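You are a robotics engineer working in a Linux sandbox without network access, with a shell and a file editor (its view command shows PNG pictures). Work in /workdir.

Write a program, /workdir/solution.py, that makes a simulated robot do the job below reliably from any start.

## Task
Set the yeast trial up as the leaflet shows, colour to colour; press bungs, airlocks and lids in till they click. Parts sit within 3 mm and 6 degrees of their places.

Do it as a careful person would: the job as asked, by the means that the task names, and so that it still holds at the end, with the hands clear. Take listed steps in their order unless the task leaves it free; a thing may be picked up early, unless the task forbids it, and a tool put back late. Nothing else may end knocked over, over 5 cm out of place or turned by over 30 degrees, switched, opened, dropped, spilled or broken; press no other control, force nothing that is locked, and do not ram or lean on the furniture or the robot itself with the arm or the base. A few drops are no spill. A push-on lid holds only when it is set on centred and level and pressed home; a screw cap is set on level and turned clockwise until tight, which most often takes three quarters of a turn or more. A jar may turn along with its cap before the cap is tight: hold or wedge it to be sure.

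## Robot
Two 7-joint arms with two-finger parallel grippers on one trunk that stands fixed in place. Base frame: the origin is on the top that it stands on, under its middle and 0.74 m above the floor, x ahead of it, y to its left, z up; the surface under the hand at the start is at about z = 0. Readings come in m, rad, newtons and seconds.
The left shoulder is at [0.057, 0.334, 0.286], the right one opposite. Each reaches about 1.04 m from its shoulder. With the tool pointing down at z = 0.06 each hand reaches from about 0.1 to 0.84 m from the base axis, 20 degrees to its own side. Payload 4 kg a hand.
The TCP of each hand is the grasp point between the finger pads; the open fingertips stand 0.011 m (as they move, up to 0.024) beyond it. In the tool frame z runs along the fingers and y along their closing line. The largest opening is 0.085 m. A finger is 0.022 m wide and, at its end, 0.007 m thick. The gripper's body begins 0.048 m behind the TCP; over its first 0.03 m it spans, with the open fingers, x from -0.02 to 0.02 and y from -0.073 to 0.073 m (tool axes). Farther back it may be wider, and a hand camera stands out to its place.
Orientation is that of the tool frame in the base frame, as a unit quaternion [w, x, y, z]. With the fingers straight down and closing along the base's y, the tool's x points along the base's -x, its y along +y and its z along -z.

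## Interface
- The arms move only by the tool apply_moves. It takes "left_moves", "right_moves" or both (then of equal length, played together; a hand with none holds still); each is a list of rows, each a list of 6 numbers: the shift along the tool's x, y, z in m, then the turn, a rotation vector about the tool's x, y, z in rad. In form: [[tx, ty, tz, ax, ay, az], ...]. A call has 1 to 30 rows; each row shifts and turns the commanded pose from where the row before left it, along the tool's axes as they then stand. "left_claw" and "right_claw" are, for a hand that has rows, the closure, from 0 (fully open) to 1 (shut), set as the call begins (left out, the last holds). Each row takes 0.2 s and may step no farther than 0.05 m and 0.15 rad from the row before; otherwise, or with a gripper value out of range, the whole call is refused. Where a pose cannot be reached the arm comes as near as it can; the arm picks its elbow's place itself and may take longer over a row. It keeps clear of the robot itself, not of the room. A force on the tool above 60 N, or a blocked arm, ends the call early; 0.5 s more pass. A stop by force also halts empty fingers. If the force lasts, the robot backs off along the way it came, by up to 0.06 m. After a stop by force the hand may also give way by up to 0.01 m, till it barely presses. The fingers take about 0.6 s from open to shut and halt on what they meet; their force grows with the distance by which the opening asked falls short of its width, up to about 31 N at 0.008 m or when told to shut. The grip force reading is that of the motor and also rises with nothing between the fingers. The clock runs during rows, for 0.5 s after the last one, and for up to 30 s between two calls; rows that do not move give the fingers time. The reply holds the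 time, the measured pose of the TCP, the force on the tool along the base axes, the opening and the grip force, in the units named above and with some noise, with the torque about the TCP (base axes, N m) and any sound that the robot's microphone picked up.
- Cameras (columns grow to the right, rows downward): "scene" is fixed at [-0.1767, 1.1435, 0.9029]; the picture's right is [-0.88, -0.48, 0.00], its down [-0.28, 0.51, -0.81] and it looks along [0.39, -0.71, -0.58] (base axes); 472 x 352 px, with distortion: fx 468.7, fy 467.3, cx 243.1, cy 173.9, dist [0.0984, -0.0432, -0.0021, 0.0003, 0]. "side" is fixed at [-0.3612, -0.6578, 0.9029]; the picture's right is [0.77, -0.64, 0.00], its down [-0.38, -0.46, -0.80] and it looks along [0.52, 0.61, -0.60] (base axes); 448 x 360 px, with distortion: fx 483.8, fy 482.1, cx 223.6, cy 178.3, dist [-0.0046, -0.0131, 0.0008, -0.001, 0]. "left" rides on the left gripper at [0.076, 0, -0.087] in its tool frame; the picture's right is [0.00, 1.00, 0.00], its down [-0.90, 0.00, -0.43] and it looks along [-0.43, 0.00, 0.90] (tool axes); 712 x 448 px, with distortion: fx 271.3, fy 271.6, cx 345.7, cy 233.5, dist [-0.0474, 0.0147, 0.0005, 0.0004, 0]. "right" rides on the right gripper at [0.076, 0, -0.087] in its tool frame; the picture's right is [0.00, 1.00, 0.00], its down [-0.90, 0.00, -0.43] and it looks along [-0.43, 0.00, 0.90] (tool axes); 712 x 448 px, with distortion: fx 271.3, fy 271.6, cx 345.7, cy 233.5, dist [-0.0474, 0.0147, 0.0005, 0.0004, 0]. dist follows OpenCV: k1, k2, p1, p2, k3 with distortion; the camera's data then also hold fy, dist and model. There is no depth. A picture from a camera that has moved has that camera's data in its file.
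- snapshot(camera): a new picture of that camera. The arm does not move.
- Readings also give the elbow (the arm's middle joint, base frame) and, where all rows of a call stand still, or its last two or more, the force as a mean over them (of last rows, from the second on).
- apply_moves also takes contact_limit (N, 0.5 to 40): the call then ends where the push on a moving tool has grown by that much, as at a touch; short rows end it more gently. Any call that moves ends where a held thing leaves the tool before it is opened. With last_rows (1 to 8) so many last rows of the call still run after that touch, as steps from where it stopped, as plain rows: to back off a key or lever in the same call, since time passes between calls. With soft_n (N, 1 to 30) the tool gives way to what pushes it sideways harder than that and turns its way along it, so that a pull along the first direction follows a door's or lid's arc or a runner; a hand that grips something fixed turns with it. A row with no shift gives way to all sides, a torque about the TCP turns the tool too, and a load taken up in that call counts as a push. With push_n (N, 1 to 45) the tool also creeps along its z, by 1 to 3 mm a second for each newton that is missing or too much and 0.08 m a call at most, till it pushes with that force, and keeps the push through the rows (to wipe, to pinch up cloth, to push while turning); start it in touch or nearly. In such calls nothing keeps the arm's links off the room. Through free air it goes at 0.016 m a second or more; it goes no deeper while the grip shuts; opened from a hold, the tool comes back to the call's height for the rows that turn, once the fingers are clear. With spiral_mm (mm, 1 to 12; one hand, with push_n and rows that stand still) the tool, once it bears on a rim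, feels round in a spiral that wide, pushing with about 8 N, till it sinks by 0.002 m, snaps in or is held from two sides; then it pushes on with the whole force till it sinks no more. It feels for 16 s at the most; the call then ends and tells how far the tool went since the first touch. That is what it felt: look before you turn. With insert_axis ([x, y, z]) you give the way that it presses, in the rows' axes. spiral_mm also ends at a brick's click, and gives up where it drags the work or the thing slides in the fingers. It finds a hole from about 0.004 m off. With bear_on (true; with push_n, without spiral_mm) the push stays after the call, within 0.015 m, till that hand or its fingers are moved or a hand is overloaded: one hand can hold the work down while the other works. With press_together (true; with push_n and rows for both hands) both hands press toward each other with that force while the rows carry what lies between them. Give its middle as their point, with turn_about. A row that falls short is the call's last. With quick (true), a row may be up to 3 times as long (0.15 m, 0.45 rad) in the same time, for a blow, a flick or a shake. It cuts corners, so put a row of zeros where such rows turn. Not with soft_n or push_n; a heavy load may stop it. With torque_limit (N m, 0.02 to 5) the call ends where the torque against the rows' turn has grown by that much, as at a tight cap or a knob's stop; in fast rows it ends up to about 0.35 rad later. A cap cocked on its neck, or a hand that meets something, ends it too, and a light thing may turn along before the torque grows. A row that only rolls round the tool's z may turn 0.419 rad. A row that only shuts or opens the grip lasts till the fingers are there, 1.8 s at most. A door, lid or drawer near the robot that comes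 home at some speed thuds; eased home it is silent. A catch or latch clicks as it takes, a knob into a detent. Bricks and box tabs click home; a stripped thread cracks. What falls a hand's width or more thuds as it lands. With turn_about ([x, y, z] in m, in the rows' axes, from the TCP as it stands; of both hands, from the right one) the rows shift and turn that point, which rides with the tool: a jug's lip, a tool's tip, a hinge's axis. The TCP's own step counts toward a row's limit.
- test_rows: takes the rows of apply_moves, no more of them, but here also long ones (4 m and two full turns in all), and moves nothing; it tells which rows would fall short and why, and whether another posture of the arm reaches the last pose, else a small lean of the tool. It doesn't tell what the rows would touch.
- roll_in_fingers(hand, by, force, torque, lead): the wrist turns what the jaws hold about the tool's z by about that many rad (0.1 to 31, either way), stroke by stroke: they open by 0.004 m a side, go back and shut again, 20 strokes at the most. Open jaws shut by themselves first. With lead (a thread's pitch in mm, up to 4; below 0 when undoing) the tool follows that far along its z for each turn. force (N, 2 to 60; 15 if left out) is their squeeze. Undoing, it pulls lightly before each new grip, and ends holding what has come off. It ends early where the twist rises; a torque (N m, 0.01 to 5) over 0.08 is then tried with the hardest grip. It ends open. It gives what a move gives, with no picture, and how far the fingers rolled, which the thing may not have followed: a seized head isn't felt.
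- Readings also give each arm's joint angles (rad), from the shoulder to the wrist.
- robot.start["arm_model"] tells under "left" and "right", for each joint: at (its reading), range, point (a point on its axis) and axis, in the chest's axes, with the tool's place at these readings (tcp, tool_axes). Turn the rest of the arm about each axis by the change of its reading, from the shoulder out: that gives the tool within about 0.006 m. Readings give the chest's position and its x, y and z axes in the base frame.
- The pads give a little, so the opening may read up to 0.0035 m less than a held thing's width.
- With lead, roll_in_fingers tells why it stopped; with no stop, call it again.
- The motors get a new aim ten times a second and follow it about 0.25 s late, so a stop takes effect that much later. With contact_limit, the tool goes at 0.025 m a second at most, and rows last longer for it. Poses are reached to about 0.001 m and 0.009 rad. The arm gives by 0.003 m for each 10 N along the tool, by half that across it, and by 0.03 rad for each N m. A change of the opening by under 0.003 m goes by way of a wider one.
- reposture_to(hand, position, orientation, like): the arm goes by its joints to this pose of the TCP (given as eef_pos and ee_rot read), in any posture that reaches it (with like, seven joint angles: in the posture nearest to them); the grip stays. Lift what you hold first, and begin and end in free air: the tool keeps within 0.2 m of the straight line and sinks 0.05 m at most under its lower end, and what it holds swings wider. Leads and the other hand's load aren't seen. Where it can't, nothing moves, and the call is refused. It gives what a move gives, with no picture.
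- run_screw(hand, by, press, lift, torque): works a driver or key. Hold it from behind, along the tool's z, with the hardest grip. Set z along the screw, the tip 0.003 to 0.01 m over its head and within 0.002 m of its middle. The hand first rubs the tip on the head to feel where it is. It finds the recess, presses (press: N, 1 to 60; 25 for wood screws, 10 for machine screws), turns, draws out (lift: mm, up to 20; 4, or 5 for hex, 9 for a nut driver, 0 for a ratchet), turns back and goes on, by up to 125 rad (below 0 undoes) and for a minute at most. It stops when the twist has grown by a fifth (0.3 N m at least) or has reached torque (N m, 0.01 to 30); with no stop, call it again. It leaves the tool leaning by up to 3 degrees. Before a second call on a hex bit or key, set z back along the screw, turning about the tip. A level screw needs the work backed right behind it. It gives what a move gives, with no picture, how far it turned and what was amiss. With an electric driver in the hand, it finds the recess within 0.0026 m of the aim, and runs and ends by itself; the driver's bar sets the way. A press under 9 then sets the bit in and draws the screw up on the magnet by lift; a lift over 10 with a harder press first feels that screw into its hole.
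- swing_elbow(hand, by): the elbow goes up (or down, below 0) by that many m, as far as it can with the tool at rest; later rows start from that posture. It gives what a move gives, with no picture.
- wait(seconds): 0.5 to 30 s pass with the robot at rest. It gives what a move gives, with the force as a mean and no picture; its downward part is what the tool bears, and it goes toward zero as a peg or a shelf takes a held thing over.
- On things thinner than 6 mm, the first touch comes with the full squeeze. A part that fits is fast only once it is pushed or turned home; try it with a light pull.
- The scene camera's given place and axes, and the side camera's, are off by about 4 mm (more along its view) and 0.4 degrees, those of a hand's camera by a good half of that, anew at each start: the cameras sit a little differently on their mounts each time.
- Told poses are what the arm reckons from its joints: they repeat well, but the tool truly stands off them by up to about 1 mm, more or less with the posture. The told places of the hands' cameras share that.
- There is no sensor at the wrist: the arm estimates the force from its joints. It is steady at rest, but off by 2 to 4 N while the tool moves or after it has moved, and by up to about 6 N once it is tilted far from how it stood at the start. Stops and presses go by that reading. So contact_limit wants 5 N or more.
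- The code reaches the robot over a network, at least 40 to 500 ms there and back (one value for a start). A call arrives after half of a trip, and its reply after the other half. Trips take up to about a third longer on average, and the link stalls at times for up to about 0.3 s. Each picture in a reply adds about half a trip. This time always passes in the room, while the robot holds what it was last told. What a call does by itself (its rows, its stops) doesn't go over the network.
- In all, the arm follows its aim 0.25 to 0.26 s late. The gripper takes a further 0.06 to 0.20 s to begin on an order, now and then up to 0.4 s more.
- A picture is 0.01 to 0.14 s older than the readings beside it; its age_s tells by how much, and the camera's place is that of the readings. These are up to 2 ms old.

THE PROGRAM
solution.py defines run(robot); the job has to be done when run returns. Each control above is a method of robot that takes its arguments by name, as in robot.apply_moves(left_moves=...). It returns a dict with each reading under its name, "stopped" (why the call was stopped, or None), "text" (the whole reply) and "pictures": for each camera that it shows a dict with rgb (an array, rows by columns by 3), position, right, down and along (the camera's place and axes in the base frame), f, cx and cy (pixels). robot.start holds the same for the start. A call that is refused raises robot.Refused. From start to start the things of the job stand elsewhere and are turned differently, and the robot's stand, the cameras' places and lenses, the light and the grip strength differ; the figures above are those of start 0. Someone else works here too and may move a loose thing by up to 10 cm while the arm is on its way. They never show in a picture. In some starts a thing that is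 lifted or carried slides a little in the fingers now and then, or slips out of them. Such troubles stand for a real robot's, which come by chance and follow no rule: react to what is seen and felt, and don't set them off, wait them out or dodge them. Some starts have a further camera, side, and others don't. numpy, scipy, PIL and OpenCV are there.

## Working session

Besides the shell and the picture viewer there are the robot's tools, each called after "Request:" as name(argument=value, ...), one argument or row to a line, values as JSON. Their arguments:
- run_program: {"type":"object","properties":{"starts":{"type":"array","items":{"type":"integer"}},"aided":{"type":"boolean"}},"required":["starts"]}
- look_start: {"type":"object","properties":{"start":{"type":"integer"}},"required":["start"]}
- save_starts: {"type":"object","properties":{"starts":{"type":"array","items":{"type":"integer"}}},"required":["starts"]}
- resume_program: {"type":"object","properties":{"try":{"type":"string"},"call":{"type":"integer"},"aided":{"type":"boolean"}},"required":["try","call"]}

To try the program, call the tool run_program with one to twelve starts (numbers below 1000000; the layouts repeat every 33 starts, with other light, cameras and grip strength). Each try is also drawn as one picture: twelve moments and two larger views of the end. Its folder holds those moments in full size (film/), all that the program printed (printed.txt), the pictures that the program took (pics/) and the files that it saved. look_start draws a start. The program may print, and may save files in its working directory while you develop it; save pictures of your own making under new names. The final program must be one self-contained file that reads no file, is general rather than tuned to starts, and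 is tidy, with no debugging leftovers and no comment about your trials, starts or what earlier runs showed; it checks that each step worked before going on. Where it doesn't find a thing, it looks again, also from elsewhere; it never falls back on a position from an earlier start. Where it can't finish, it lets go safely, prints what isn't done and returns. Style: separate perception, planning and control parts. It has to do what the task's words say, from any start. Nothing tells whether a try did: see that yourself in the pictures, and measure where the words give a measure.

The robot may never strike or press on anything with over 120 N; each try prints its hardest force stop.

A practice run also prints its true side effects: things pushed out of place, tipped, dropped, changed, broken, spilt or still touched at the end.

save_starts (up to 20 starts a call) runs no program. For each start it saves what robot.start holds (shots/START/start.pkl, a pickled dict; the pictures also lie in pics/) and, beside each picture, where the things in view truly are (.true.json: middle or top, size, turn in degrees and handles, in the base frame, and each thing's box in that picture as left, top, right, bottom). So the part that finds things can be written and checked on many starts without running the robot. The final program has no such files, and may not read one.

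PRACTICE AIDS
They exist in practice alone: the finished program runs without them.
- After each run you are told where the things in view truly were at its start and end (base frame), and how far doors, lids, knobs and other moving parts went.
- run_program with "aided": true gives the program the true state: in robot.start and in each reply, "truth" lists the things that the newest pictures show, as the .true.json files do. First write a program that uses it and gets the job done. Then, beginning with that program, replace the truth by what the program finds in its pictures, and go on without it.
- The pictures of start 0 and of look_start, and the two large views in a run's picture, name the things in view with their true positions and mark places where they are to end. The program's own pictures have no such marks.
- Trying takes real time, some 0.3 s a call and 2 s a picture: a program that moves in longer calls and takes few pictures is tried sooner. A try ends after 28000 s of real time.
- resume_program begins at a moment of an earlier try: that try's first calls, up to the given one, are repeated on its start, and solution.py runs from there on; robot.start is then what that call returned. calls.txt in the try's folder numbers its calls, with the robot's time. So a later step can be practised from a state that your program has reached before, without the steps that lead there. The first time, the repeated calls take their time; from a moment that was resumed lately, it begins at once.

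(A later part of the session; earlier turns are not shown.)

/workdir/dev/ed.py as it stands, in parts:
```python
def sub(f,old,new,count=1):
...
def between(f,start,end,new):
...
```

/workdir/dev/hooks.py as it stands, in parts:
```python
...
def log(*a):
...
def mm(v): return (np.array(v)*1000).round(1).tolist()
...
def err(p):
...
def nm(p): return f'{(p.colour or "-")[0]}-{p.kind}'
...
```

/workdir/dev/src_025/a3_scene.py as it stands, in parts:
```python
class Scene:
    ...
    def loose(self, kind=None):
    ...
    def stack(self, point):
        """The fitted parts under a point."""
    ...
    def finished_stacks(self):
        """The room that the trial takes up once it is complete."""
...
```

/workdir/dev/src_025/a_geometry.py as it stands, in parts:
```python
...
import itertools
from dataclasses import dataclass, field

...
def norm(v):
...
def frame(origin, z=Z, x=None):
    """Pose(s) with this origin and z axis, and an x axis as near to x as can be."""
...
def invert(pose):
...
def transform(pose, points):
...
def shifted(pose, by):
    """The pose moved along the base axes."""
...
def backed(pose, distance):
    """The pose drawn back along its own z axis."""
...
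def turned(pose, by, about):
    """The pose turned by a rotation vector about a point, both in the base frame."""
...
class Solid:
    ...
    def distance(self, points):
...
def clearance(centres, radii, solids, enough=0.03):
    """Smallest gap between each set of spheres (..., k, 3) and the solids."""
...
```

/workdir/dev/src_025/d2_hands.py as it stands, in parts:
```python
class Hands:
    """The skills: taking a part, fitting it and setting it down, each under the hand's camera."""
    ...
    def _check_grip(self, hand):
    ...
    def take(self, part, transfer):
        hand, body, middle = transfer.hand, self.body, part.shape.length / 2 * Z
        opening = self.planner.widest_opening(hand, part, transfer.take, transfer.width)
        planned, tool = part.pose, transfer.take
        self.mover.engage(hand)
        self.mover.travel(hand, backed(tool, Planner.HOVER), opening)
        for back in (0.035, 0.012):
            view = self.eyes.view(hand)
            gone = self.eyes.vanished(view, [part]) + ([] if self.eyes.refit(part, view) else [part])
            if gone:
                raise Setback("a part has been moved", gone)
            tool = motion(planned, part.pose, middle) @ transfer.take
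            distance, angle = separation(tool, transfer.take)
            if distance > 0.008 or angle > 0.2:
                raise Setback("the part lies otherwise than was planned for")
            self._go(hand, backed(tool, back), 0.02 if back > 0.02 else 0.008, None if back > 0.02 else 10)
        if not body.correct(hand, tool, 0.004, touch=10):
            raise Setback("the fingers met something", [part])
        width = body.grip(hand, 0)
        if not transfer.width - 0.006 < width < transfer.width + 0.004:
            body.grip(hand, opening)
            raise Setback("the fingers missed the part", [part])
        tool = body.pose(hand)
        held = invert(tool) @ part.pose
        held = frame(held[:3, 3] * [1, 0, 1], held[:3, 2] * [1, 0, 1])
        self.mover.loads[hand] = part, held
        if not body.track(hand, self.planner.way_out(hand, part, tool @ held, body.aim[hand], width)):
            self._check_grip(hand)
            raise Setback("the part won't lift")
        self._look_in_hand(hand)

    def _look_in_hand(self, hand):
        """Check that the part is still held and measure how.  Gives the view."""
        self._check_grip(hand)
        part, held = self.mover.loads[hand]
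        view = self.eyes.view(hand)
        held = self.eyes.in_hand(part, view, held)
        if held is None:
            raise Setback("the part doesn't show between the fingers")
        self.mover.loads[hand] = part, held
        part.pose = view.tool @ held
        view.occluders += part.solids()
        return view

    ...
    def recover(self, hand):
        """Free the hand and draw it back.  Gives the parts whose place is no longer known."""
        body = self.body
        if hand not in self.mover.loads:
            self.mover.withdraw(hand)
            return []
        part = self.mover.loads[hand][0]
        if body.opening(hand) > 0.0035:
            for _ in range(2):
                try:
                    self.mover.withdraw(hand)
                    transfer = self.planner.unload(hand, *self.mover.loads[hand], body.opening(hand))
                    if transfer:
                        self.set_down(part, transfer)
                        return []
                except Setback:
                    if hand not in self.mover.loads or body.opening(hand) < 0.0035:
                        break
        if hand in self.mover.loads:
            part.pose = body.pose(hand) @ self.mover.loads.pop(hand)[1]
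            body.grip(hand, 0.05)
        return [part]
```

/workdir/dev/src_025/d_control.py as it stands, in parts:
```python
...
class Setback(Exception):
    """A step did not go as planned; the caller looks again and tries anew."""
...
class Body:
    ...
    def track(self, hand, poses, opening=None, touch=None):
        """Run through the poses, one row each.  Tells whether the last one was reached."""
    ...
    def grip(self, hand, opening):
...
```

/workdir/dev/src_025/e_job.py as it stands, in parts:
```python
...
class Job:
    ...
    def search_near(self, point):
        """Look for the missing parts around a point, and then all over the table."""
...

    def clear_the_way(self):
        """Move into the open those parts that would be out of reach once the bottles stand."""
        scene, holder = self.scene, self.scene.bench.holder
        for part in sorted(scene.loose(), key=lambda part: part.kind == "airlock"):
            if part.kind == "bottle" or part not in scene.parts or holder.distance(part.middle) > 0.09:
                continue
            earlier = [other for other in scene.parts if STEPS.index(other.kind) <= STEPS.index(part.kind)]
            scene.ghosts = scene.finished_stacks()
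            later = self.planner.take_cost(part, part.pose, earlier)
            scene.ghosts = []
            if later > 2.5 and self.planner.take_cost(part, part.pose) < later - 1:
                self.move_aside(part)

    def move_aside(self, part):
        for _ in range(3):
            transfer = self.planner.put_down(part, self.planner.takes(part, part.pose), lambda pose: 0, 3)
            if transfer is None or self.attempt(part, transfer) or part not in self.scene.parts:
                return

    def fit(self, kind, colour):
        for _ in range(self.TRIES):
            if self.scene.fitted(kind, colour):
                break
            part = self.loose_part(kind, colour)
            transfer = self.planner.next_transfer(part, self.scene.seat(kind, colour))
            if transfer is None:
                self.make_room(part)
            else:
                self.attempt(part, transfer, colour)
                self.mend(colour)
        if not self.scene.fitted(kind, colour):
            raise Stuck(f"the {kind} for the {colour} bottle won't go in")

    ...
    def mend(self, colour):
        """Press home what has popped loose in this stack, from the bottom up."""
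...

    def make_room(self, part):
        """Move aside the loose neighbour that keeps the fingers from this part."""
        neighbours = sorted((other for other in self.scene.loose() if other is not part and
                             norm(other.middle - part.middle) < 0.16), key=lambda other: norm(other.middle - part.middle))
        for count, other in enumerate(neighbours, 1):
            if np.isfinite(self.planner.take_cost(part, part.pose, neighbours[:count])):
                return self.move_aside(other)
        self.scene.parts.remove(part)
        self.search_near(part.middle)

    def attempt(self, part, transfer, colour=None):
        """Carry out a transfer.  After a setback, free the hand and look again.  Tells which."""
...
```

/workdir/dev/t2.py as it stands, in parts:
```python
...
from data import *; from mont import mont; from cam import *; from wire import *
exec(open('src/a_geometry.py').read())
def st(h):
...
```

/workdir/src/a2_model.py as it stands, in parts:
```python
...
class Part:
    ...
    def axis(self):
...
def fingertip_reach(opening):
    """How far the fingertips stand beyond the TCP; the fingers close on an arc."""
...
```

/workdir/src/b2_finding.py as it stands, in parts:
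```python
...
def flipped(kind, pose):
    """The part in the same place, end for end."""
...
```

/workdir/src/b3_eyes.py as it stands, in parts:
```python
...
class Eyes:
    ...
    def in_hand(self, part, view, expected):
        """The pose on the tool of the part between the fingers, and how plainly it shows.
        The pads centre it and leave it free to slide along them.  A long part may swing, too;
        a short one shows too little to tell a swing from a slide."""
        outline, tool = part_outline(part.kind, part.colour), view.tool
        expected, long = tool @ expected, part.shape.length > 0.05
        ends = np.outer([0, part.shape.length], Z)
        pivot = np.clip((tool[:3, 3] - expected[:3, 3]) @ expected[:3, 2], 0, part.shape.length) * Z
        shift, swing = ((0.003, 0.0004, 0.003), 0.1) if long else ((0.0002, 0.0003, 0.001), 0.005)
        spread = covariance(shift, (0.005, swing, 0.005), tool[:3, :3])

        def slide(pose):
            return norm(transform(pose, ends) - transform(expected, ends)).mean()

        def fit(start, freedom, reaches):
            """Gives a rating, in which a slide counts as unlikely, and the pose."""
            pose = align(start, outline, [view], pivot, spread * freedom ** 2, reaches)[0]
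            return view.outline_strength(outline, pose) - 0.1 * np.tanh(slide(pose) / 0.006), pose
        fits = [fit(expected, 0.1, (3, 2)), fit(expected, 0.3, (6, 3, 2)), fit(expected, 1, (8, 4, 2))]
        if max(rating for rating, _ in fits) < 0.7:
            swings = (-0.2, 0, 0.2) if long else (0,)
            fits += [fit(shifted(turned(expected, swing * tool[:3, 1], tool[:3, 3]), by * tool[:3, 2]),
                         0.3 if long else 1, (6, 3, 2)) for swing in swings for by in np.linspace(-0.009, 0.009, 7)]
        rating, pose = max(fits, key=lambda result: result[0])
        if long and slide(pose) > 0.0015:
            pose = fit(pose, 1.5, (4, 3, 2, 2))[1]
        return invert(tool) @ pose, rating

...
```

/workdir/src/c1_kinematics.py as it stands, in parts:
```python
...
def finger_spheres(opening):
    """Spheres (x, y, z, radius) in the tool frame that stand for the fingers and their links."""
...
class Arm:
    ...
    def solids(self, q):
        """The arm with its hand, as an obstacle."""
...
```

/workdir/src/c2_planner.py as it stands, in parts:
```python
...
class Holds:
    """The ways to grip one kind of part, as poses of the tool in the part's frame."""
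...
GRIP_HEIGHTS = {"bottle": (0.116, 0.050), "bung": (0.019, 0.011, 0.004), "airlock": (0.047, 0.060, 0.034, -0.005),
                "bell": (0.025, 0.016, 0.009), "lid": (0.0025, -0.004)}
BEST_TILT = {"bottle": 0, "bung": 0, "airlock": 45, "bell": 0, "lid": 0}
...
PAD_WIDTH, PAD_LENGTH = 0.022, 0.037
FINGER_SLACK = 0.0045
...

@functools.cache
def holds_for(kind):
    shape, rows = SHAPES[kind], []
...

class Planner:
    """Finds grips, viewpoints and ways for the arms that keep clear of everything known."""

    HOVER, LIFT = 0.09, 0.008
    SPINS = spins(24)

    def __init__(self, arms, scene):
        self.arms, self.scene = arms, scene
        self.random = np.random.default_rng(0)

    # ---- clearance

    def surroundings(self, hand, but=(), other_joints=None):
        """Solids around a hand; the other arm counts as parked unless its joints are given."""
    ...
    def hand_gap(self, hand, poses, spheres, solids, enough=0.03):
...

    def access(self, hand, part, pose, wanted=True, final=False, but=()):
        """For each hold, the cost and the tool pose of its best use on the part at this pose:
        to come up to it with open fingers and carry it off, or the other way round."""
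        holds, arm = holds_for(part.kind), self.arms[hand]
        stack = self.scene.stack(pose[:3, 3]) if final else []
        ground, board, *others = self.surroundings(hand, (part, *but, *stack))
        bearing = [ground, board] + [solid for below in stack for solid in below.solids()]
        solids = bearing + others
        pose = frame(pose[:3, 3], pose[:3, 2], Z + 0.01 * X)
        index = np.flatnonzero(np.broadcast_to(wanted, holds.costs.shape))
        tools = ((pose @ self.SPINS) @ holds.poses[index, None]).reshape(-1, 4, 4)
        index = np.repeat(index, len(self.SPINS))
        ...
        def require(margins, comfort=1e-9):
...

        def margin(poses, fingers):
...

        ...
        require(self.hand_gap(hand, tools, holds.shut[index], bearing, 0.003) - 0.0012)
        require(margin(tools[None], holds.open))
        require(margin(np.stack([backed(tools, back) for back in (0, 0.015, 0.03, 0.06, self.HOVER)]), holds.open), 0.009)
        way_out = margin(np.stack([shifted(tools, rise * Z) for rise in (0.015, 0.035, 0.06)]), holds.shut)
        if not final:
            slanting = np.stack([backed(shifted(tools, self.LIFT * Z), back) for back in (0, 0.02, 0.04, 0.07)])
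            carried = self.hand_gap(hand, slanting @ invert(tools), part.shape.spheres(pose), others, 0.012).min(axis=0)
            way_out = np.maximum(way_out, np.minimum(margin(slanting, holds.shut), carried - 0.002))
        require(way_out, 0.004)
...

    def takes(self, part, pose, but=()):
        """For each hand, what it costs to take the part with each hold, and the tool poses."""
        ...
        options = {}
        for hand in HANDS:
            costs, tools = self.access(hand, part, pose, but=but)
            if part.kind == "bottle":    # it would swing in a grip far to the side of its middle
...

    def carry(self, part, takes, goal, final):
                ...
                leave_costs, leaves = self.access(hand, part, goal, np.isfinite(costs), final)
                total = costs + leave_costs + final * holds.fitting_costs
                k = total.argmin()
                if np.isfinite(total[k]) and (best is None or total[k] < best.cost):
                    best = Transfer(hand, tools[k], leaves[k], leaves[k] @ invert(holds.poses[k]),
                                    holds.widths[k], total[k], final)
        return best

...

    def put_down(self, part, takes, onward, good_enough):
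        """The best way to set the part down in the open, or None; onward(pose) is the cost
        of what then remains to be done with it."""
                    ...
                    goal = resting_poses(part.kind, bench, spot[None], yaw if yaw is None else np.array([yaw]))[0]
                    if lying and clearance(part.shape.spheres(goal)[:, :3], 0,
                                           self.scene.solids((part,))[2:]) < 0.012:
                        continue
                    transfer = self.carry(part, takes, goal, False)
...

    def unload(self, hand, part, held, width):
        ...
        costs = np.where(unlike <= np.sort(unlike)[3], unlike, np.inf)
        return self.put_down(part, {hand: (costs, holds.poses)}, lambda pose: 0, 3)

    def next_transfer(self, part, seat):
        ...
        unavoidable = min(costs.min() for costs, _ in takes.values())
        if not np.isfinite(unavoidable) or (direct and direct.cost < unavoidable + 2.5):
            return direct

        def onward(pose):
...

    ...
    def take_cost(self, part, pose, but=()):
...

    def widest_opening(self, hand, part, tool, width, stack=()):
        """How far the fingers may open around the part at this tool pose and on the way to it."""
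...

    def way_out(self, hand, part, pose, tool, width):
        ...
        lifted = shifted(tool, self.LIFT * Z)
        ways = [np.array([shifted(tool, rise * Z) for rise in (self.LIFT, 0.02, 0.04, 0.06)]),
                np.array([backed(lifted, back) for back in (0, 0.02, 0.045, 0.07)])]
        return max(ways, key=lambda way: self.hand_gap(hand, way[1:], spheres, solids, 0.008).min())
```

```bash
cd /workdir; cat src/b1_pictures.py; cat dev/hooks.py dev/wrap.py dev/common.py dev/mock.py dev/ed.py
```

```text
# =============================================================================
# Perception
# =============================================================================

PALE, ANY = 3, -1    # after the three colours: the channel for clear plastic, and for none
OPPONENTS = np.array([[0.33, 0.33, 0.33], [1.2, 0, -1.2], [0.9, -1.8, 0.9]], np.float32).T


def ramp(value, low, high):
    return np.clip((value - low) / (high - low), 0, 1)


def chroma(rgb):
    """Log ratios red over green and green over blue, which shade hardly changes."""
    logs = np.log(rgb.astype(np.float32) + 6)
    return logs[..., :2] - logs[..., 1:]


def gripper_solids(tool, opening):
    """What the gripper hides from its own camera."""
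    side, tip = opening / 2, fingertip_reach(opening)
    solids = [Solid.box(tool, (-0.03, -0.075, -0.1), (0.022, 0.075, -0.037))]
    for mirror in (tool, tool @ frame(np.zeros(3), Z, -X)):
        solids += [Solid.box(mirror, (-0.012, side + 0.001, tip - 0.04), (0.012, side + 0.014, tip)),
                   Solid.box(mirror, (-0.02, side + 0.002, -0.06), (0.02, side + 0.038, tip - 0.036))]
    return solids


class View:
    """A hand camera's picture, rid of distortion, and what each of its pixels looks like."""

    def __init__(self, picture, camera, occluders=()):
        self.focal = np.array([picture["f"], picture.get("fy", picture["f"])])
        self.centre = np.array([picture["cx"], picture["cy"]])
        matrix = np.vstack([np.column_stack([np.diag(self.focal), self.centre]), Z])
        self.size = np.array(picture["rgb"].shape[1::-1])
        maps = cv2.initUndistortRectifyMap(matrix, np.array(picture.get("dist", np.zeros(5))), None,
                                           matrix, self.size.tolist(), cv2.CV_32FC1)
        rgb = cv2.remap(picture["rgb"], *maps, cv2.INTER_CUBIC, borderMode=cv2.BORDER_REPLICATE)
        self.rgb = cv2.GaussianBlur(rgb, (0, 0), 0.6)
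        self.camera = camera
        self.occluders = list(occluders)
        self.looks = None

    @property
    def eye(self):
        return self.camera[:3, 3]

    def project(self, points):
        """Pixel positions, and whether they lie in the picture."""
        local = (points - self.eye) @ self.camera[:3, :3]
        pixels = local[..., :2] / np.maximum(local[..., 2:], 1e-3) * self.focal + self.centre
        return pixels, (local[..., 2] > 0.02) & np.all((pixels > 1) & (pixels < self.size - 2), axis=-1)

    def sees(self, points, solids=()):
        seen = self.project(points)[1]
        for solid in (*self.occluders, *solids):
            seen &= ~solid.hides(self.eye, points)
        return seen

    def paint(self, mask, points, value):
        """Fill the convex outline of the points."""
        points = points[(points - self.eye) @ self.camera[:3, 2] > 0.015]
        if len(points) > 2:
            pixels = np.round(self.project(points)[0]).astype(np.int32)
            cv2.fillConvexPoly(mask, cv2.convexHull(pixels), value)

    def area(self, shown, hidden):
        """Mask of the pixels that show one of the first solids and none of the others."""
        mask = np.zeros(self.rgb.shape[:2], np.uint8)
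        for solid in shown:
            self.paint(mask, solid.hull(), 1)
        for solid in (*self.occluders, *hidden):
            self.paint(mask, solid.hull(), 0)
        return cv2.erode(mask, np.ones((3, 3), np.uint8))

    def classify(self, wood):
        """Rate each pixel as red, yellow, blue and pale, given the chroma of bare wood."""
        red_green, green_blue = np.moveaxis(chroma(self.rgb) - wood, -1, 0)
        warmth = red_green + green_blue
        red = ramp(red_green - 0.5 * green_blue, 0.22, 0.5)
        yellow = ramp(green_blue - 0.5 * red_green, 0.14, 0.36)
        blue = ramp(-warmth, 0.66, 0.95) * (1 - red)
        pale = ramp(-warmth, 0.1, 0.28) * (1 - np.maximum(red, blue))
        self.looks = (255 * np.dstack([red, yellow, blue, pale])).astype(np.uint8)

    def slopes(self):
        """How the colour changes to the right and downward, as a share of the brightness."""
        rgb = self.rgb.astype(np.float32)
        level = cv2.blur(rgb.mean(axis=2), (9, 9))[..., None] + 20
        return [cv2.Sobel(rgb @ OPPONENTS, cv2.CV_32F, *way, scale=0.25) / level for way in ((1, 0), (0, 1))]

    def outline_strength(self, outline, pose):
        """How plainly (0 to 1) edges run along the outline of a body at this pose.  Those that
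        run down the picture count less, since the fingers have such edges, too."""
        points, outward, _ = outline(pose, self)
        if len(points) < 10:
            return 0.0
        pixels = self.project(points)[0]
        x, y = unit(self.project(points + 0.001 * outward)[0] - pixels).T[..., None]
        right, down = (cv2.remap(slope, pixels[None].astype(np.float32), None, cv2.INTER_LINEAR)[0]
                       for slope in self.slopes)
        strength = np.maximum(norm(x * right + y * down) - 1.5 * norm(y * right - x * down), 0)
        return np.average(strength / (strength + 0.04), weights=0.15 + y[:, 0] ** 2)

    def edges_near(self, points, outward, channels, reach):
        """Edges that cross the lines through the points: offsets in pixels, their weights,
        and the size of a pixel.  An edge counts more if its channel fades outward."""
        pixel = (points - self.eye) @ self.camera[:3, 2] / self.focal[0]
        steps = np.arange(-reach - 2, reach + 3)
        spots = self.project(points[:, None] + (pixel[:, None] * outward)[:, None] * steps[:, None])[0]
        spots = spots.astype(np.float32)
        rgb = cv2.remap(self.rgb, spots, None, cv2.INTER_LINEAR, borderMode=cv2.BORDER_REPLICATE)
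        rgb = rgb.astype(np.float32)
        contrast = norm((rgb[:, 2:] - rgb[:, :-2]) @ OPPONENTS) / (rgb.mean(axis=(1, 2))[:, None] + 20)
        before, here, after = contrast[:, :-2], contrast[:, 1:-1], contrast[:, 2:]
        peak = (here > before) & (here >= after)
        offsets = steps[2:-2] + peak * 0.5 * (after - before) / np.maximum(2 * here - before - after, 1e-6)
        fades = np.full(here.shape, 0.3)
        if self.looks is not None:
            looks = cv2.remap(self.looks, spots, None, cv2.INTER_LINEAR, borderMode=cv2.BORDER_REPLICATE)
            looks = looks[np.arange(len(points)), :, channels] / 255
            fades = np.where(channels[:, None] == ANY, fades, ramp(looks[:, :-4] - looks[:, 4:], -0.05, 0.6))
        return offsets, peak * ramp(here, 0.04, 0.22) * (0.1 + 0.9 * fades), pixel


def align(pose, outline, views, about, spread, reaches=(8, 3), expected=None):
    """Move a pose till its outline lies on the edges in the views.

    outline(pose, view) gives the visible points, their outward directions and channels.
    spread is how far the expected pose is trusted: a 6 x 6 covariance of its shift and its
    turn about a point of the body.  Gives the pose and the share of its outline that is found.
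    """
    expected = pose if expected is None else expected
    prior = np.linalg.inv(spread)
    support = 0.0
    for reach in reaches:
        pivot = transform(pose, about[None])[0]
        found = []
        for view in views:
            points, outward, channels = outline(pose, view)
            if len(points) > 3:
                offsets, weights, pixel = view.edges_near(points, outward, channels, reach)
                rates = np.hstack([outward, np.cross(points - pivot, outward)]) / pixel[:, None]
                found.append((offsets, weights, rates))
        if not found:
            return pose, 0.0
        offsets, weights, rates = (np.concatenate(column) for column in zip(*found))
        back = np.append(transform(expected, about[None])[0] - pivot,
                         rotation_vector(expected[:3, :3] @ pose[:3, :3].T))
        change = np.zeros(6)
        for blur in np.geomspace(0.6 * reach, 0.2 * reach, 8):
            near = weights * np.exp(-0.5 * ((offsets - (rates @ change)[:, None]) / blur) ** 2)
            total = near.sum(axis=1)
            trust = total / (total + 0.25)
            targets = dot(near, offsets) / (total + 1e-9)
            weighted = rates.T * trust / (0.5 + blur) ** 2
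            change = np.linalg.solve(weighted @ rates + prior, weighted @ targets + prior @ back)
        pose = shifted(turned(pose, change[3:], pivot), change[:3])
        support = trust.mean() / 0.8
    return pose, support


def covariance(shift, turn, axes=np.eye(3)):
    """Spread of a pose from the standard deviations along, and about, these axes."""
    out = np.zeros((6, 6))
    out[:3, :3] = axes * np.square(shift) @ axes.T
    out[3:, 3:] = axes * np.square(turn) @ axes.T
    return out


def pad_outline(tool, view):
    """The sharp edges of the two pads of the open gripper, as an outline of the tool."""
    front, rear, tip, root = 0.011, -0.0108, 0.011, -0.0263
    face, seam, back = 0.0426, 0.0442, 0.0493
    segments = np.array([[(front, face, tip), (rear, face, tip)],
                         [(rear, face, tip), (rear, face, root)],
                         [(front, seam, tip), (front, seam, root)],
                         [(front, back, tip), (front, back, root)],
                         [(front, seam, root), (front, back, root)],
                         [(rear, face, root), (rear, face + 0.003, root)]])
    a, b = transform(tool, np.vstack([segments, segments * [1, -1, 1]])).transpose(1, 0, 2)
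    points = a + np.linspace(0.2, 0.85, 10)[:, None, None] * (b - a)
    outward = unit(np.cross(b - a, points - view.eye))
    return points.reshape(-1, 3), outward.reshape(-1, 3), np.full(points.size // 3, ANY)


def find_mount(pictures):
    """Where a hand's camera really sits on the tool, from pictures of its open fingers."""
    views = [View(picture, CAMERA_MOUNT) for picture in pictures]
    eye = CAMERA_MOUNT[:3, 3]
    spread = covariance([0.003] * 3, [0.002] * 3)
    guesses = np.array(list(itertools.product((-0.003, 0, 0.003), repeat=3)))
    fits = [align(frame(guess), pad_outline, views[:3], eye, spread, (6, 3), np.eye(4)) for guess in guesses]
    tool = max(fits, key=lambda fit: fit[1])[0]
    tool, support = align(tool, pad_outline, views, eye, spread, (3, 2), np.eye(4))
    return invert(tool) @ CAMERA_MOUNT, support


CAP=[8,1500]; _run=run; ST=dict(truth=None,n=0,shot=0,job=None)
LOG=open('log.txt','w') if os.getcwd()!='/workdir' else sys.stdout
def log(*a):
    j=ST['job']; print(f"{j.body.readings['time_s']:6.1f} #{ST['n']}" if j else '',*a,file=LOG,flush=True)
def mm(v): return (np.array(v)*1000).round(1).tolist()
class Spy:
    def __init__(s,r): s.r=r; s.start=r.start; s.Refused=r.Refused
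    def __getattr__(s,name):
        def f(**k):
            if len(ST.get('sb',[]))>CAP[0] or ST['job'] and ST['job'].body.readings['time_s']>CAP[1]: raise KeyboardInterrupt('dev cap')
            try: rep=getattr(s.r,name)(**k)
            except s.Refused as e: log('  REFUSED',name,str(e)[:200]); raise
            ST['n']+=1
            if rep.get('truth'): ST['truth']=rep['truth']
            if rep.get('stopped'):
                h='left' if 'left_moves' in k or k.get('hand')=='left' else 'right'
                log('  STOPPED',name,rep['stopped'][:90].replace('; the commanded pose is now the measured one',''),mm(rep[h+'_eef_pos']),'F',np.round(rep[h+'_wrist_force']).tolist(),'q',np.round(rep[h+'_joint angles'],2).tolist())
            if name!='snapshot':
                with open('calls.pkl','ab') as f: pickle.dump((ST['n'],name,k,{a:b for a,b in rep.items() if a not in('pictures','truth')}),f)
            for l in rep['text'].splitlines():
                if l.startswith('heard'): log('  ',l)
                if 'leant' in l: log('  LEANT',l); ST.setdefault('sb',[]).append(f"{l}@{ST['n']}")
            return rep
        return f
def true_of(kind,colour,near):
    c=[t for t in ST['truth'] or [] if kind_of(t['name'])==kind and (kind=='bell' or colour_of(t['name'])==colour)]
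    return min(c,key=lambda t:norm(np.array(t['centre'])-near)) if c else None
def err(p):
    t=true_of(p.kind,p.colour,p.middle)
    return f"err{mm(p.middle-t['centre'])} tilt{np.degrees(np.arccos(np.clip(p.axis[2],-1,1))):.0f}/{t['tilt']}" if t else f"at{mm(p.middle)} tilt{np.degrees(np.arccos(np.clip(p.axis[2],-1,1))):.0f}"
def nm(p): return f'{(p.colour or "-")[0]}-{p.kind}'
def hook(cls,name,after=None,before=None):
    f=getattr(cls,name)
    def g(self,*a,**k):
        if before: before(self,*a,**k)
        r=f(self,*a,**k)
        if after: after(self,r,*a,**k)
        return r
    setattr(cls,name,g)
def _shot(s,r,hand):
    p=dict(r[0]); p['rgb']=cv2.imencode('.jpg',p['rgb'],[cv2.IMWRITE_JPEG_QUALITY,97,cv2.IMWRITE_JPEG_SAMPLING_FACTOR,0x111111])[1]; j=ST['job']
    rec=dict(n=ST['n'],hand=hand,pic=p,tool=r[1],occ=[(o.pose,o.half,o.round) for o in r[2]],truth=ST['truth'],mount=s.mounts.get(hand),wood=s.wood.get(hand),width=s.body.opening(hand),
        bench=s.scene.bench and s.scene.bench.pose,parts=[(q.kind,q.colour,q.pose,q.placed) for q in s.scene.parts],load=[(q.kind,q.colour,h) for q,h in j.mover.loads.values()])
    with open('shots.pkl','ab') as f: pickle.dump(rec,f)
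hook(Eyes,'shot',_shot)
hook(Eyes,'calibrate',lambda s,r,h,sh:log('mount',h,len(sh),mm(s.mounts[h][:3,3]-CAMERA_MOUNT[:3,3]),s.wood[h].round(2)))
def _disc(s,r,views,*a):
    log('discover',len(views),[f'{nm(p)} {err(p)} m{p.score:.2f} s{p.support:.2f}' for p in s.scene.parts if p not in ST['old']],'MISSING',[(k,s.scene.missing(k)) for k in STEPS if s.scene.missing(k)])
hook(Eyes,'discover',_disc,lambda s,*a:ST.update(old=list(s.scene.parts)))
hook(Eyes,'refit',lambda s,r,p,v:log('  refit',nm(p),r,err(p)))
hook(Eyes,'vanished',lambda s,r,*a:r and log('  VANISHED',[nm(p)+err(p) for p in r]))
def _inh(s,r,p,v,e):
    log('  hand',nm(p),f's{s.support:.2f}',*(() if r is None else ('d',mm((r-e)[:3,3]),f'{np.degrees(np.cross(e[:3,2],r[:3,2])[1]):.1f}deg',err(Part(p.kind,p.colour,v.tool@r)))))
hook(Eyes,'in_hand',_inh)
hook(Eyes,'refit_stack',lambda s,r,p,v,*a:log('  stack',nm(p),len(v),f's{r:.2f}','top',mm(p.top),err(p)))
hook(Eyes,'refit_holder',lambda s,r,*a:log('  holder',f's{s.support:.2f}',mm(r[:3,3])))
def _att(s,p,t,c=None):
    H=invert(p.pose)@t.take; log(f"== {nm(p)} {t.hand} {'FIT '+str(c) if t.final else 'DOWN'} c{t.cost:.1f} phi{np.degrees(np.arctan2(-H[2,0],-H[2,2])):.0f} h{H[2,3]*1000:.0f} lean{np.degrees(np.arccos(-t.take[2,2])):.0f} w{t.width*1000:.0f}",mm(p.middle),f'cpu{time.process_time():.0f}')
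hook(Job,'attempt',None,_att)
def _save(j,*a):
    st=dict(n=ST['n'],model={k:ST['start'][k] for k in('arm_model','chest axes','chest position')},bench=j.scene.bench.pose,order=j.scene.order,parts=[(q.kind,q.colour,q.pose,q.placed) for q in j.scene.parts],
        mounts=j.eyes.mounts,wood=j.eyes.wood,parked=j.mover.parked,aim=j.body.aim)
    pickle.dump(st,open(f"state{ST['n']}.pkl",'wb'))
hook(Job,'attempt',None,_save)
def _resume(robot,path):
    st=pickle.load(open(path,'rb')); robot.start.update(st['model']); ST['n']=st['n']
    def survey(j):
        j.scene.bench=Bench(st['bench']); j.scene.order=st['order']; j.scene.parts=[Part(*p) for p in st['parts']]
        j.body.sounds=['snap']*sum(bool(p[3]) and p[0] in Hands.PRESSES for p in st['parts'])
        j.eyes.mounts,j.eyes.wood,j.mover.parked,j.body.aim=st['mounts'],st['wood'],st['parked'],st['aim']
    Job.survey=survey
Job.note=lambda s,e:(log('SETBACK',e,[nm(p) for p in e.lost]),ST.setdefault('sb',[]).append(f"{e}@{ST['n']}"))
hook(Body,'grip',lambda s,r,h,o:o==0 and log('  grip',mm(r)))
hook(Body,'reposture',lambda s,r,h,*a:log('  reposture',h,r))
hook(Hands,'_insert',lambda s,r,h,p,home:(log('  insert',nm(p),r,'off',mm(s.body.pose(h)[:3,3]-home[:3,3]),'F',s.body.force(h).round(0).tolist()),r or ST.setdefault('sb',[]).append('blocked '+p.kind)))
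hook(Mover,'steady',lambda s,r,h,g:log('  steady',mm(s.body.pose(h)[:3,3]-g[:3,3])))
hook(Hands,'_press',lambda s,r,h,k,c:log('  press',k,r,'lag',mm(s.body.lag(h)),'F',s.body.force(h).round(0).tolist(),'w',mm(s.body.opening(h))))
hook(Hands,'press_again',lambda s,r,p:(log('  AGAIN',nm(p),r),ST.setdefault('sb',[]).append(f'again {nm(p)} {r}')))
hook(Job,'__init__',lambda s,r,rb:ST.update(job=s))
hook(Job,'survey',lambda s,r:log('bench',mm(s.scene.bench.pose[:3,3]),s.scene.order))
def run(robot):
    t0=time.time()
    if robot.start['time_s']>1: _resume(robot,open('/workdir/dev/resume.txt').read().strip())
    ST['start']=robot.start
    try: _run(Spy(robot))
    except KeyboardInterrupt: print('CAPPED')
    except Exception: traceback.print_exc(file=LOG); print(traceback.format_exc()[-600:])
    print(f'wall{time.time()-t0:.0f} cpu{time.process_time():.0f}',ST.get('sb',''))
# development wrapper: runs the sources with logging
import sys,os
os.environ['OPENBLAS_NUM_THREADS']='1'
sys.path.insert(0,'/workdir/dev')
from common import text,time,pickle,kind_of,colour_of,true_axes
import linecache,traceback
_t=text(); linecache.cache['<src>']=(len(_t),None,_t.splitlines(True),'<src>'); exec(compile(_t,'<src>','exec'))
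cv2.setNumThreads(1)
exec(open('/workdir/dev/hooks.py').read())
import sys,pickle,glob,json,time,os
sys.path.insert(0,'/workdir/dev')
import numpy as np,cv2
from mont import mont
np.set_printoptions(precision=4,suppress=True,linewidth=160)
def source(*pre):
    import linecache
    t=text(*pre); linecache.cache['<src>']=(len(t),None,t.splitlines(True),'<src>'); return compile(t,'<src>','exec')
def text(*pre):
    return ''.join(open(f).read() for f in sorted(glob.glob('/workdir/src/*.py'),key=lambda f:f.replace('_','0',1) if f.split('/')[-1][1]=='_' else f) if not pre or os.path.basename(f).startswith(pre))
def kind_of(n):
    if 'holder' in n or 'leaflet' in n: return None
    for k,w in(('bottle','bottle'),('bung','bung'),('airlock','footed'),('bell','bell'),('lid','lid')):
        if w in n: return k
def colour_of(n): return next((c for c in('red','yellow','blue') if n.startswith(c)),None)
def true_axes(t):
    a=np.radians(t['yaw']+90); b=np.radians(t['tilt']); u=np.array([np.cos(a),np.sin(a),0])
    return [s*u*np.sin(b)+np.array([0,0,np.cos(b)]) for s in(1,-1)]
def holder_xy(s):
    from list2 import load
    T=load(s%33); h=[t for t in T if 'holder' in t['name']]
    if h: return np.array(h[0]['centre'][:2])
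    c=[t for t in T if 'leaflet' in t['name']][0]['centre']
    return np.array([round((c[0]-.235)/.05)*.05,round((c[1]-.03)/.05)*.05+.03])
from common import *
from list2 import load
exec(source())
def true_pose(t,B,flip):
    k=kind_of(t['name']); a=true_axes(t)[flip]
    if k=='lid' and t['tilt']>5:
        u=max([X,-X,Y,-Y],key=lambda a:B.board.distance(np.array(t['centre'])*[1,1,0]+a*[.02,.02,0])); b=np.radians(t['tilt']); a=u*np.sin(b)+Z*np.cos(b)
    return frame(np.array(t['centre'])-a*SHAPES[k].length/2,a)
def nm(p): return f'{(p.colour or "-")[0]}-{p.kind}'
class Refused(Exception): pass
class Mock:
    Refused=Refused
    def __init__(s,n):
        s.start=pickle.load(open(f'/workdir/shots/{n%33}/start.pkl','rb')); s.arms={h:Arm(s.start,h) for h in HANDS}
        s.q={h:np.array(s.start[h+'_joint angles']) for h in HANDS}; s.open=dict(left=.085,right=.085); s.t=0; s.n=0; s.rep=0; s.width=0; s.notes=[]
        s.aim={h:Body.pose(type('B',(),dict(readings=s.start))(),h) for h in HANDS}; s.true=Scene(); s.true.bench=Bench(frame([*holder_xy(n),0])); s.least=1
    def reply(s,text=''):
        r=dict(text=text,stopped=None,time_s=s.t); s.n+=1
        for h in HANDS:
            P=s.aim[h]; v=cv2.Rodrigues(P[:3,:3])[0].ravel()
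            r.update({h+'_eef_pos':P[:3,3].copy(),h+'_ee_rot':np.append(np.cos(norm(v)/2),np.sin(norm(v)/2)*unit(v)),h+'_joint angles':s.q[h],h+'_gripper_width':s.open[h],h+'_wrist_force':np.zeros(3),h+'_moment':np.zeros(3)})
        return r
    def check(s,h,Q):
        sol=s.true.bench.room+s.true.bench.stand+CAMERA_POST+s.arms[other_hand(h)].solids(s.q[other_hand(h)])
        s.least=min(s.least,s.job.planner.gap(h,np.array(Q),HAND_SPHERES,sol).min())
    def apply_moves(s,**k):
        h='left' if 'left_moves' in k else 'right'; Q=[]
        if h+'_claw' in k: s.open[h]=max(.085*(1-k[h+'_claw']),s.width if k[h+'_claw']>.99 else 0); s.t+=.8
        for r in k[h+'_moves']:
            D=frame(r[:3]); D[:3,:3]=rotation_matrix(np.array(r[3:])); P=s.aim[h]@D
            q,ok=s.arms[h].solve(s.q[h],P[None])
            if not ok[0] and separation(s.arms[h].forward(q)[0][0],P)[0]>.004: s.notes.append('SHORT'); break
            s.aim[h],s.q[h]=P,q[0]; Q.append(q[0]); s.t+=max(.2,norm(np.array(r[:3]))/.025*('contact_limit' in k))
        s.t+=.9
        if Q: s.check(h,Q)
        return s.reply('heard: snap' if k.get('contact_limit',0)>12 else '')
    def reposture_to(s,hand,position,orientation,like):
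        s.check(hand,np.linspace(s.q[hand],like,20)); s.t+=2+np.abs(s.q[hand]-like).max()*1.5; s.rep+=1
        s.q[hand]=np.array(like); s.aim[hand]=Body.pose(type('B',(),dict(readings={hand+'_ee_rot':orientation,hand+'_eef_pos':position}))(),hand); return s.reply()
class MV:
    def __init__(s,tool): s.tool=tool; s.occluders=[]; s.eye=(tool@CAMERA_MOUNT)[:3,3]
def play(n,flip=0,edit=None):
    m=Mock(n); B=m.true.bench; T=[Part(kind_of(t['name']),colour_of(t['name']),true_pose(t,B,flip)) for t in load(n%33) if kind_of(t['name'])]
    if edit: edit(T,B)
    G=globals(); G['find_bench']=lambda v:B; G['read_holder']=lambda *a:COLOURS
    shots=[]
    def shot(s,h): m.t+=.5; shots.append(h); return s.body.pose(h)
    def disc(s,*a): s.scene.parts+=[p for p in T if p not in s.scene.parts]
    Eyes.shot=shot; Eyes.calibrate=lambda *a:0; Eyes.view=lambda s,h,sh=None:MV(s.shot(h) if sh is None else sh); Eyes.discover=disc
    for k,f in dict(vanished=lambda *a:[],refit=lambda *a:True,in_hand=lambda s,p,v,e:e,refit_stack=lambda *a:1,refit_holder=lambda s,*a:B.pose,shows=lambda *a:True,surprises=lambda *a:[]).items(): setattr(Eyes,k,f)
    class J(Job):
        def attempt(s,p,t,c=None):
            m.width=t.width; H=invert(p.pose)@t.take
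            if not t.final or t.cost>2.5: m.notes.append(f"{nm(p)} {t.hand[0]} {'fit' if t.final else 'down'} c{t.cost:.1f} phi{np.degrees(np.arctan2(-H[2,0],-H[2,2])):.0f} lean{np.degrees(np.arccos(-t.take[2,2])):.0f}")
            return Job.attempt(s,p,t,c)
        def note(s,e): m.notes.append(f'SETBACK {e}')
        def survey(s): Job.survey(s); m.notes.append(f'{len(shots)}v{m.t:.0f}s')
    t0=time.process_time(); j=m.job=J(m)
    try: j.work()
    except (Stuck,Setback) as e: m.notes.append(f'STUCK {e}')
    import io,contextlib
    with contextlib.redirect_stdout(io.StringIO()) as o: j.finish()
    print(n,f'cpu{time.process_time()-t0:.0f} t{m.t:.0f} rep{m.rep} gap{m.least*1000:.0f}','; '.join(m.notes[:14]),'' if o.getvalue().startswith('The trial') else o.getvalue()[:60],flush=True)
if __name__=='__main__':
    for n in sys.argv[1:]: play(int(n),int(os.environ.get('FLIP',0)))
def sub(f,old,new,count=1):
    p='/workdir/src/'+f; s=open(p).read(); assert s.count(old)>=1,(f,old[:60]); assert count==0 or s.count(old)==count,(f,old[:60],s.count(old)); open(p,'w').write(s.replace(old,new))
def between(f,start,end,new):
    p='/workdir/src/'+f; s=open(p).read(); assert s.count(start)==1,(f,start,s.count(start)); a=s.index(start); b=s.index(end,a+1) if end else len(s); open(p,'w').write(s[:a]+new+s[b:])
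```

```bash
cd /workdir; cat > /tmp/e1.py <<'EOF'
import sys; sys.path.insert(0,'/workdir/dev')
from ed import *
sub('b3_eyes.py','part.shape.length > 0.05','part.shape.long')
sub('a_geometry.py','from dataclasses import dataclass, field','from dataclasses import dataclass, field, replace')
P='c2_planner.py'
between(P,'@functools.cache\ndef holds_for','class Planner:','''def side_grips(kind):
    """Poses of the fingertips on the sides of a part, each with the tool's tilt and a cost."""
    tilts = [sign * tilt for tilt in (15, 30, 45, 60, 75, 90, 110, 130) for sign in (1, -1)]
    for degrees, low, beside in itertools.product([0] + tilts, GRIP_HEIGHTS[kind], (0, 0.0035, 0.007)):
        tilt = np.radians(abs(degrees))
        x, z = np.array([np.cos(tilt), 0, -np.sin(tilt)]), np.array([-np.sin(tilt), 0, -np.cos(tilt)])
        corner = (beside + np.interp(abs(degrees), (0, 45, 90, 130), (0.011, 0, -0.009, 0.003))) * X + low * Z
        tips = frame(corner - PAD_WIDTH / 2 * x, z, x if degrees >= 0 else -x)
        cost = 40 * beside + 0.002 * abs(degrees) + 0.1 * (degrees < 0)
        yield tips, degrees, cost
        if not SHAPES[kind].long and abs(degrees) in (0, 30, 45, 60):    # it may stand on its head
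            yield flipped(kind, np.eye(4)) @ tips, (180 - abs(degrees)) * (-1 if degrees >= 0 else 1), cost + 0.3


@functools.cache
def holds_for(kind):
    shape, rows = SHAPES[kind], []
    along = np.arange(0.0005, shape.length, 0.001)
    for tips, degrees, cost in side_grips(kind):
        x, _, z = transform(invert(tips), along[:, None] * Z).T
        touched = along[(np.abs(x) < PAD_WIDTH / 2) & (np.abs(z + PAD_LENGTH / 2) < PAD_LENGTH / 2)]
        if len(touched) < 7:
            continue
        width = 2 * np.interp(touched, shape.heights[1:-1], shape.radii[1:-1]).max()
        fitting = (abs(degrees - BEST_TILT[kind]) / 60) ** 2 + 0.5 * (degrees < 0)
        if kind == "airlock" and degrees < 30:
            fitting += 3    # its stem would be out of the camera's sight
        rows.append((tips, width, cost + 0.15 * max(0, 10 - len(touched)), fitting))
    if not shape.long:    # end to end, which serves to get it out of a corner
        rows += [(frame(shape.length / 2 * Z - (shape.radius - 0.004) * X, -X, x), shape.length, 2.0, np.inf)
                 for x in (Y, -Y)]
    holds = []
    for tips, width, *costs in rows:
        pose = backed(tips, fingertip_reach(width))
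        if clearance(transform(pose, HAND_SPHERES[:, :3]), HAND_SPHERES[:, 3], shape.solids(np.eye(4))) > 0.006:
            holds.append((pose, width, *costs, finger_spheres(width), finger_spheres(width + 2 * FINGER_SLACK)))
    return Holds(*(np.array(column) for column in zip(*holds)))


@dataclass
class Transfer:
    """One carry: the tool poses at which a hand takes a part and lets go of it."""
    hand: str
    take: np.ndarray
    leave: np.ndarray
    held: np.ndarray    # the part's pose on the tool
    width: float        # between the pads as they hold it
    span: float         # and as they first meet it
    cost: float
    final: bool

    @property
    def goal(self):
        return self.leave @ self.held


''')
sub(P,'''    HOVER, LIFT = 0.09, 0.008
''','''    HOVER, LIFT = 0.09, 0.008
    WAY_OUT = (0, 0.012, 0.024, 0.036, 0.05, 0.07)
''')
sub(P,'''    def access(self, hand, part, pose, wanted=True, final=False, but=()):
        """For each hold, the cost and the tool pose of its best use on the part at this pose:
        to come up to it with open fingers and carry it off, or the other way round."""
        holds, arm = holds_for(part.kind), self.arms[hand]
''','''    def access(self, hand, part, pose, wanted=True, final=False, but=(), span=None):
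        """For each hold, the cost and the tool pose of its best use on the part at this pose:
        to come up to it with open fingers and carry it off, or the other way round.  With a
        span, the fingers open that wide and turn the part into this pose as they shut."""
        holds, arm = holds_for(part.kind), self.arms[hand]
        opened = holds.open
        if span:
            opened = np.broadcast_to(finger_spheres(span + 2 * FINGER_SLACK), opened.shape)
            wanted = (holds.widths > 1.9 * part.shape.radius) & np.isfinite(holds.fitting_costs)
''')
sub(P,'''        require(margin(tools[None], holds.open))
        require(margin(np.stack([backed(tools, back) for back in (0, 0.015, 0.03, 0.06, self.HOVER)]), holds.open), 0.009)
        way_out = margin(np.stack([shifted(tools, rise * Z) for rise in (0.015, 0.035, 0.06)]), holds.shut)
        if not final:
            slanting = np.stack([backed(shifted(tools, self.LIFT * Z), back) for back in (0, 0.02, 0.04, 0.07)])
''','''        if span:
            require(self.hand_gap(hand, tools, opened[index], part.solids(), 0.003) - 0.002)
        require(margin(tools[None], opened))
        require(margin(np.stack([backed(tools, back) for back in (*self.WAY_OUT, self.HOVER)]), opened), 0.009)
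        way_out = margin(np.stack([shifted(tools, rise * Z) for rise in self.WAY_OUT[1:]]), holds.shut)
        if not final:
            slanting = np.stack([backed(shifted(tools, self.LIFT * Z), back) for back in self.WAY_OUT])
''')
sub(P,'def takes(self, part, pose, but=()):','def takes(self, part, pose, but=(), span=None):')
sub(P,'self.access(hand, part, pose, but=but)','self.access(hand, part, pose, but=but, span=span)')
sub(P,'''                total = costs + leave_costs + final * holds.fitting_costs
''','''                total = costs + leave_costs + (holds.fitting_costs if final else 0)
''')
sub(P,'''                    best = Transfer(hand, tools[k], leaves[k], leaves[k] @ invert(holds.poses[k]),
                                    holds.widths[k], total[k], final)
''','''                    best = Transfer(hand, tools[k], leaves[k], invert(holds.poses[k]),
                                    holds.widths[k], holds.widths[k], total[k], final)
''')
sub(P,'''    def put_down(self, part, takes, onward, good_enough):
''','''    def room_for(self, part, pose):
        """The gap between the part at this pose and all else but what it rests on."""
        spheres = part.shape.spheres(pose)
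        return clearance(spheres[:, :3], spheres[:, 3], self.scene.solids((part,))[2:])

    def put_down(self, part, takes, onward=lambda pose: 0, good_enough=3):
''')
sub(P,'''                    if lying and clearance(part.shape.spheres(goal)[:, :3], 0,
                                           self.scene.solids((part,))[2:]) < 0.012:
''','''                    if self.room_for(part, goal) < 0.012:
''')
sub(P,'''holds.poses)}, lambda pose: 0, 3)
''','''holds.poses)})

    def into_the_open(self, part):
        """A way to bring the part to a free spot, or None.  Where the fingers can't take a lying
        part squarely, they take it askew and turn it as they shut."""
        transfer = self.put_down(part, self.takes(part, part.pose))
        if transfer or abs(part.axis[2]) > 0.5:
            return transfer
        low, high, radius = max(part.shape.blocks, key=lambda block: block[2])
        pivot = part.pose[:3, 3] + (low + high) / 2 * part.axis
        for skew in np.radians([20, -20, 32, -32, 44, -44]):
            pose = turned(part.pose, skew * Z, pivot)
            span = (2 * radius + PAD_WIDTH * abs(np.sin(skew))) / np.cos(skew) + 0.004
            if span + 2 * FINGER_SLACK < FULL_OPENING and self.room_for(part, pose) > 0.002:
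                transfer = self.put_down(part, self.takes(part, pose, span=span))
                if transfer:
                    return replace(transfer, span=span)
        return None
''')
sub(P,'''        if not np.isfinite(unavoidable) or (direct and direct.cost < unavoidable + 2.5):
            return direct
''','''        if not np.isfinite(unavoidable):
            return self.into_the_open(part)
        if direct and part.leans and not part.shape.long:    # it can't be measured well enough so
            direct.cost += 10
        if direct and direct.cost < unavoidable + 2.5:
            return direct
''')
sub(P,'''    def widest_opening(''','''    def gets_shut_in(self, part):
        """Whether the part is better taken now than at its turn, when the stacks stand."""
        scene = self.scene
        if part.kind == "bottle" or scene.bench.holder.distance(part.middle) > 0.09:
            return False
        earlier = [other for other in scene.parts if STEPS.index(other.kind) <= STEPS.index(part.kind)]
        scene.ghosts = scene.finished_stacks()
        later = self.take_cost(part, part.pose, earlier)
        scene.ghosts = []
        return later > 1.5 and self.take_cost(part, part.pose, earlier) <= later - 0.7

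    def blocker(self, part):
        """The loose neighbour that keeps the fingers from this part, or None."""
        gaps = {other: norm(other.middle - part.middle) for other in self.scene.loose() if other is not part}
        neighbours = sorted((other for other in gaps if gaps[other] < 0.16), key=gaps.get)
        for count, other in enumerate(neighbours, 1):
            if np.isfinite(self.take_cost(part, part.pose, neighbours[:count])):
                return other
        return next((other for other in neighbours if gaps[other] < 0.09), None)

    def widest_opening(''')
sub(P,'''for back in (0, 0.015, 0.03, 0.06, self.HOVER)])
        for slack''','''for back in (*self.WAY_OUT, self.HOVER)])
        for slack''')
sub(P,'''        ways = [np.array([shifted(tool, rise * Z) for rise in (self.LIFT, 0.02, 0.04, 0.06)]),
                np.array([backed(lifted, back) for back in (0, 0.02, 0.045, 0.07)])]
''','''        ways = [np.array([lifted, *(shifted(tool, rise * Z) for rise in self.WAY_OUT[2:])]),
                np.array([backed(lifted, back) for back in self.WAY_OUT])]
''')
H='d2_hands.py'
sub(H,'transfer.take, transfer.width)\n        planned','transfer.take, transfer.span)\n        planned')
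sub(H,'''        if not transfer.width - 0.006 < width < transfer.width + 0.004:''','''        if not transfer.width - 0.006 < width < transfer.span + 0.004:''')
sub(H,'''        tool = body.pose(hand)
        held = invert(tool) @ part.pose
        held = frame(held[:3, 3] * [1, 0, 1], held[:3, 2] * [1, 0, 1])
        self.mover.loads[hand] = part, held
        if not body.track(hand, self.planner.way_out(hand, part, tool @ held, body.aim[hand], width)):
''','''        held = invert(body.pose(hand)) @ tool @ transfer.held
        held[1] = transfer.held[1]    # the pads centre the part
        held = frame(held[:3, 3], held[:3, 2])
        self.mover.loads[hand] = part, held
        if not body.track(hand, self.planner.way_out(hand, part, body.pose(hand) @ held, body.aim[hand], width)):
''')
sub(H,'''        held = self.eyes.in_hand(part, view, held)
        if held is None:
            raise Setback("the part doesn't show between the fingers")
''','''        held, rating = self.eyes.in_hand(part, view, held)
        if rating < 0.3:
            self.body.grip(hand, 0)
            self._check_grip(hand)
''')
J='e_job.py'
between(J,'    def clear_the_way(self):','    def fit(self, kind, colour):','''    def clear_the_way(self):
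        """Move into the open those parts that would be hard to get at once the bottles stand."""
        tried = []
        for _ in range(9):
            parts = [part for part in self.scene.loose() if tried.count((part.kind, part.colour)) < 3]
            part = next(filter(self.planner.gets_shut_in, sorted(parts, key=lambda part: part.shape.long)), None)
            if part is None:
                break
            tried.append((part.kind, part.colour))
            self.move_aside(part)

    def move_aside(self, part, depth=2):
        """Bring a part into the open, or else what blocks it.  Tells whether a way was found."""
        transfer = self.planner.into_the_open(part)
        if transfer:
            self.attempt(part, transfer)
            return True
        blocker = self.planner.blocker(part)
        return bool(depth and blocker) and self.move_aside(blocker, depth - 1)

''')
between(J,'    def make_room(self, part):','    def attempt(','')
sub(J,'''            if transfer is None:
                self.make_room(part)
            else:
                self.attempt(part, transfer, colour)
                self.mend(colour)
''','''            if transfer:
                self.attempt(part, transfer, colour)
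                self.mend(colour)
            elif not self.move_aside(part):
                self.scene.parts.remove(part)
                self.search_near(part.middle)
''')
import re
p='/workdir/dev/hooks.py'; s=open(p).read()
s=s.replace("""    log('  hand',nm(p),f's{s.support:.2f}',*(() if r is None else ('d',mm((r-e)[:3,3]),f'{np.degrees(np.cross(e[:3,2],r[:3,2])[1]):.1f}deg',err(Part(p.kind,p.colour,v.tool@r)))))""",
"""    r,sc=r; log('  hand',nm(p),f's{sc:.2f}','d',mm((r-e)[:3,3]),f'{np.degrees(np.cross(e[:3,2],r[:3,2])[1]):.1f}deg',err(Part(p.kind,p.colour,v.tool@r)))""")
s=s.replace("w{t.width*1000:.0f}\"","w{t.width*1000:.0f}/{t.span*1000:.0f}\"")
open(p,'w').write(s)
p='/workdir/dev/mock.py'; s=open(p).read()
s=s.replace("in_hand=lambda s,p,v,e:e","in_hand=lambda s,p,v,e:(e,1)")
s=s.replace("    class J(Job):","    Hands._press=lambda s,h,k,c:(s.body.sounds.append('snap'),True)[1]\n    class J(Job):")
s=s.replace("lean{np.degrees(np.arccos(-t.take[2,2])):.0f}\")","lean{np.degrees(np.arccos(-t.take[2,2])):.0f}\"+(' SKEW%.0f'%(t.span*1000))*int(t.span>t.width))")
open(p,'w').write(s)
EOF
python3 /tmp/e1.py && export OPENBLAS_NUM_THREADS=1 && (python3 dev/mock.py 9 24 4 > /tmp/m1.txt 2>&1 & python3 dev/mock.py 21 28 1 > /tmp/m2.txt 2>&1; wait; cat /tmp/m1.txt /tmp/m2.txt)
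```

```text
9 cpu49 t411 rep8 gap17 12v68s; y-lid l down c0.9 phi-30 lean30; STUCK the airlock for the yellow bottle won't go in Not done: red airlock, yellow airlock, blue airlock, red bel
24 cpu41 t713 rep12 gap21 12v61s; b-airlock l down c2.2 phi-54 lean33 SKEW46; r-bottle l down c5.2 phi90 lean15 
4 cpu46 t701 rep11 gap25 12v57s; y-bung l down c0.2 phi30 lean30; r-lid l down c5.0 phi75 lean41; b-lid l down c1.7 phi45 lean15 
21 cpu38 t779 rep9 gap23 12v56s; r-airlock r down c2.1 phi-90 lean14; --bell l down c2.5 phi45 lean44; y-lid r down c1.7 phi45 lean17; b-lid l down c1.8 phi15 lean35 
28 cpu46 t742 rep8 gap19 12v56s; y-lid l down c0.3 phi15 lean15; --bell l down c2.5 phi-60 lean29; SETBACK found no clear way; --bell l down c6.5 phi-110 lean21; --bell l fit c2.8 phi75 lean15 
1 cpu32 t673 rep7 gap23 12v69s; r-airlock r down c2.5 phi-60 lean30 
```

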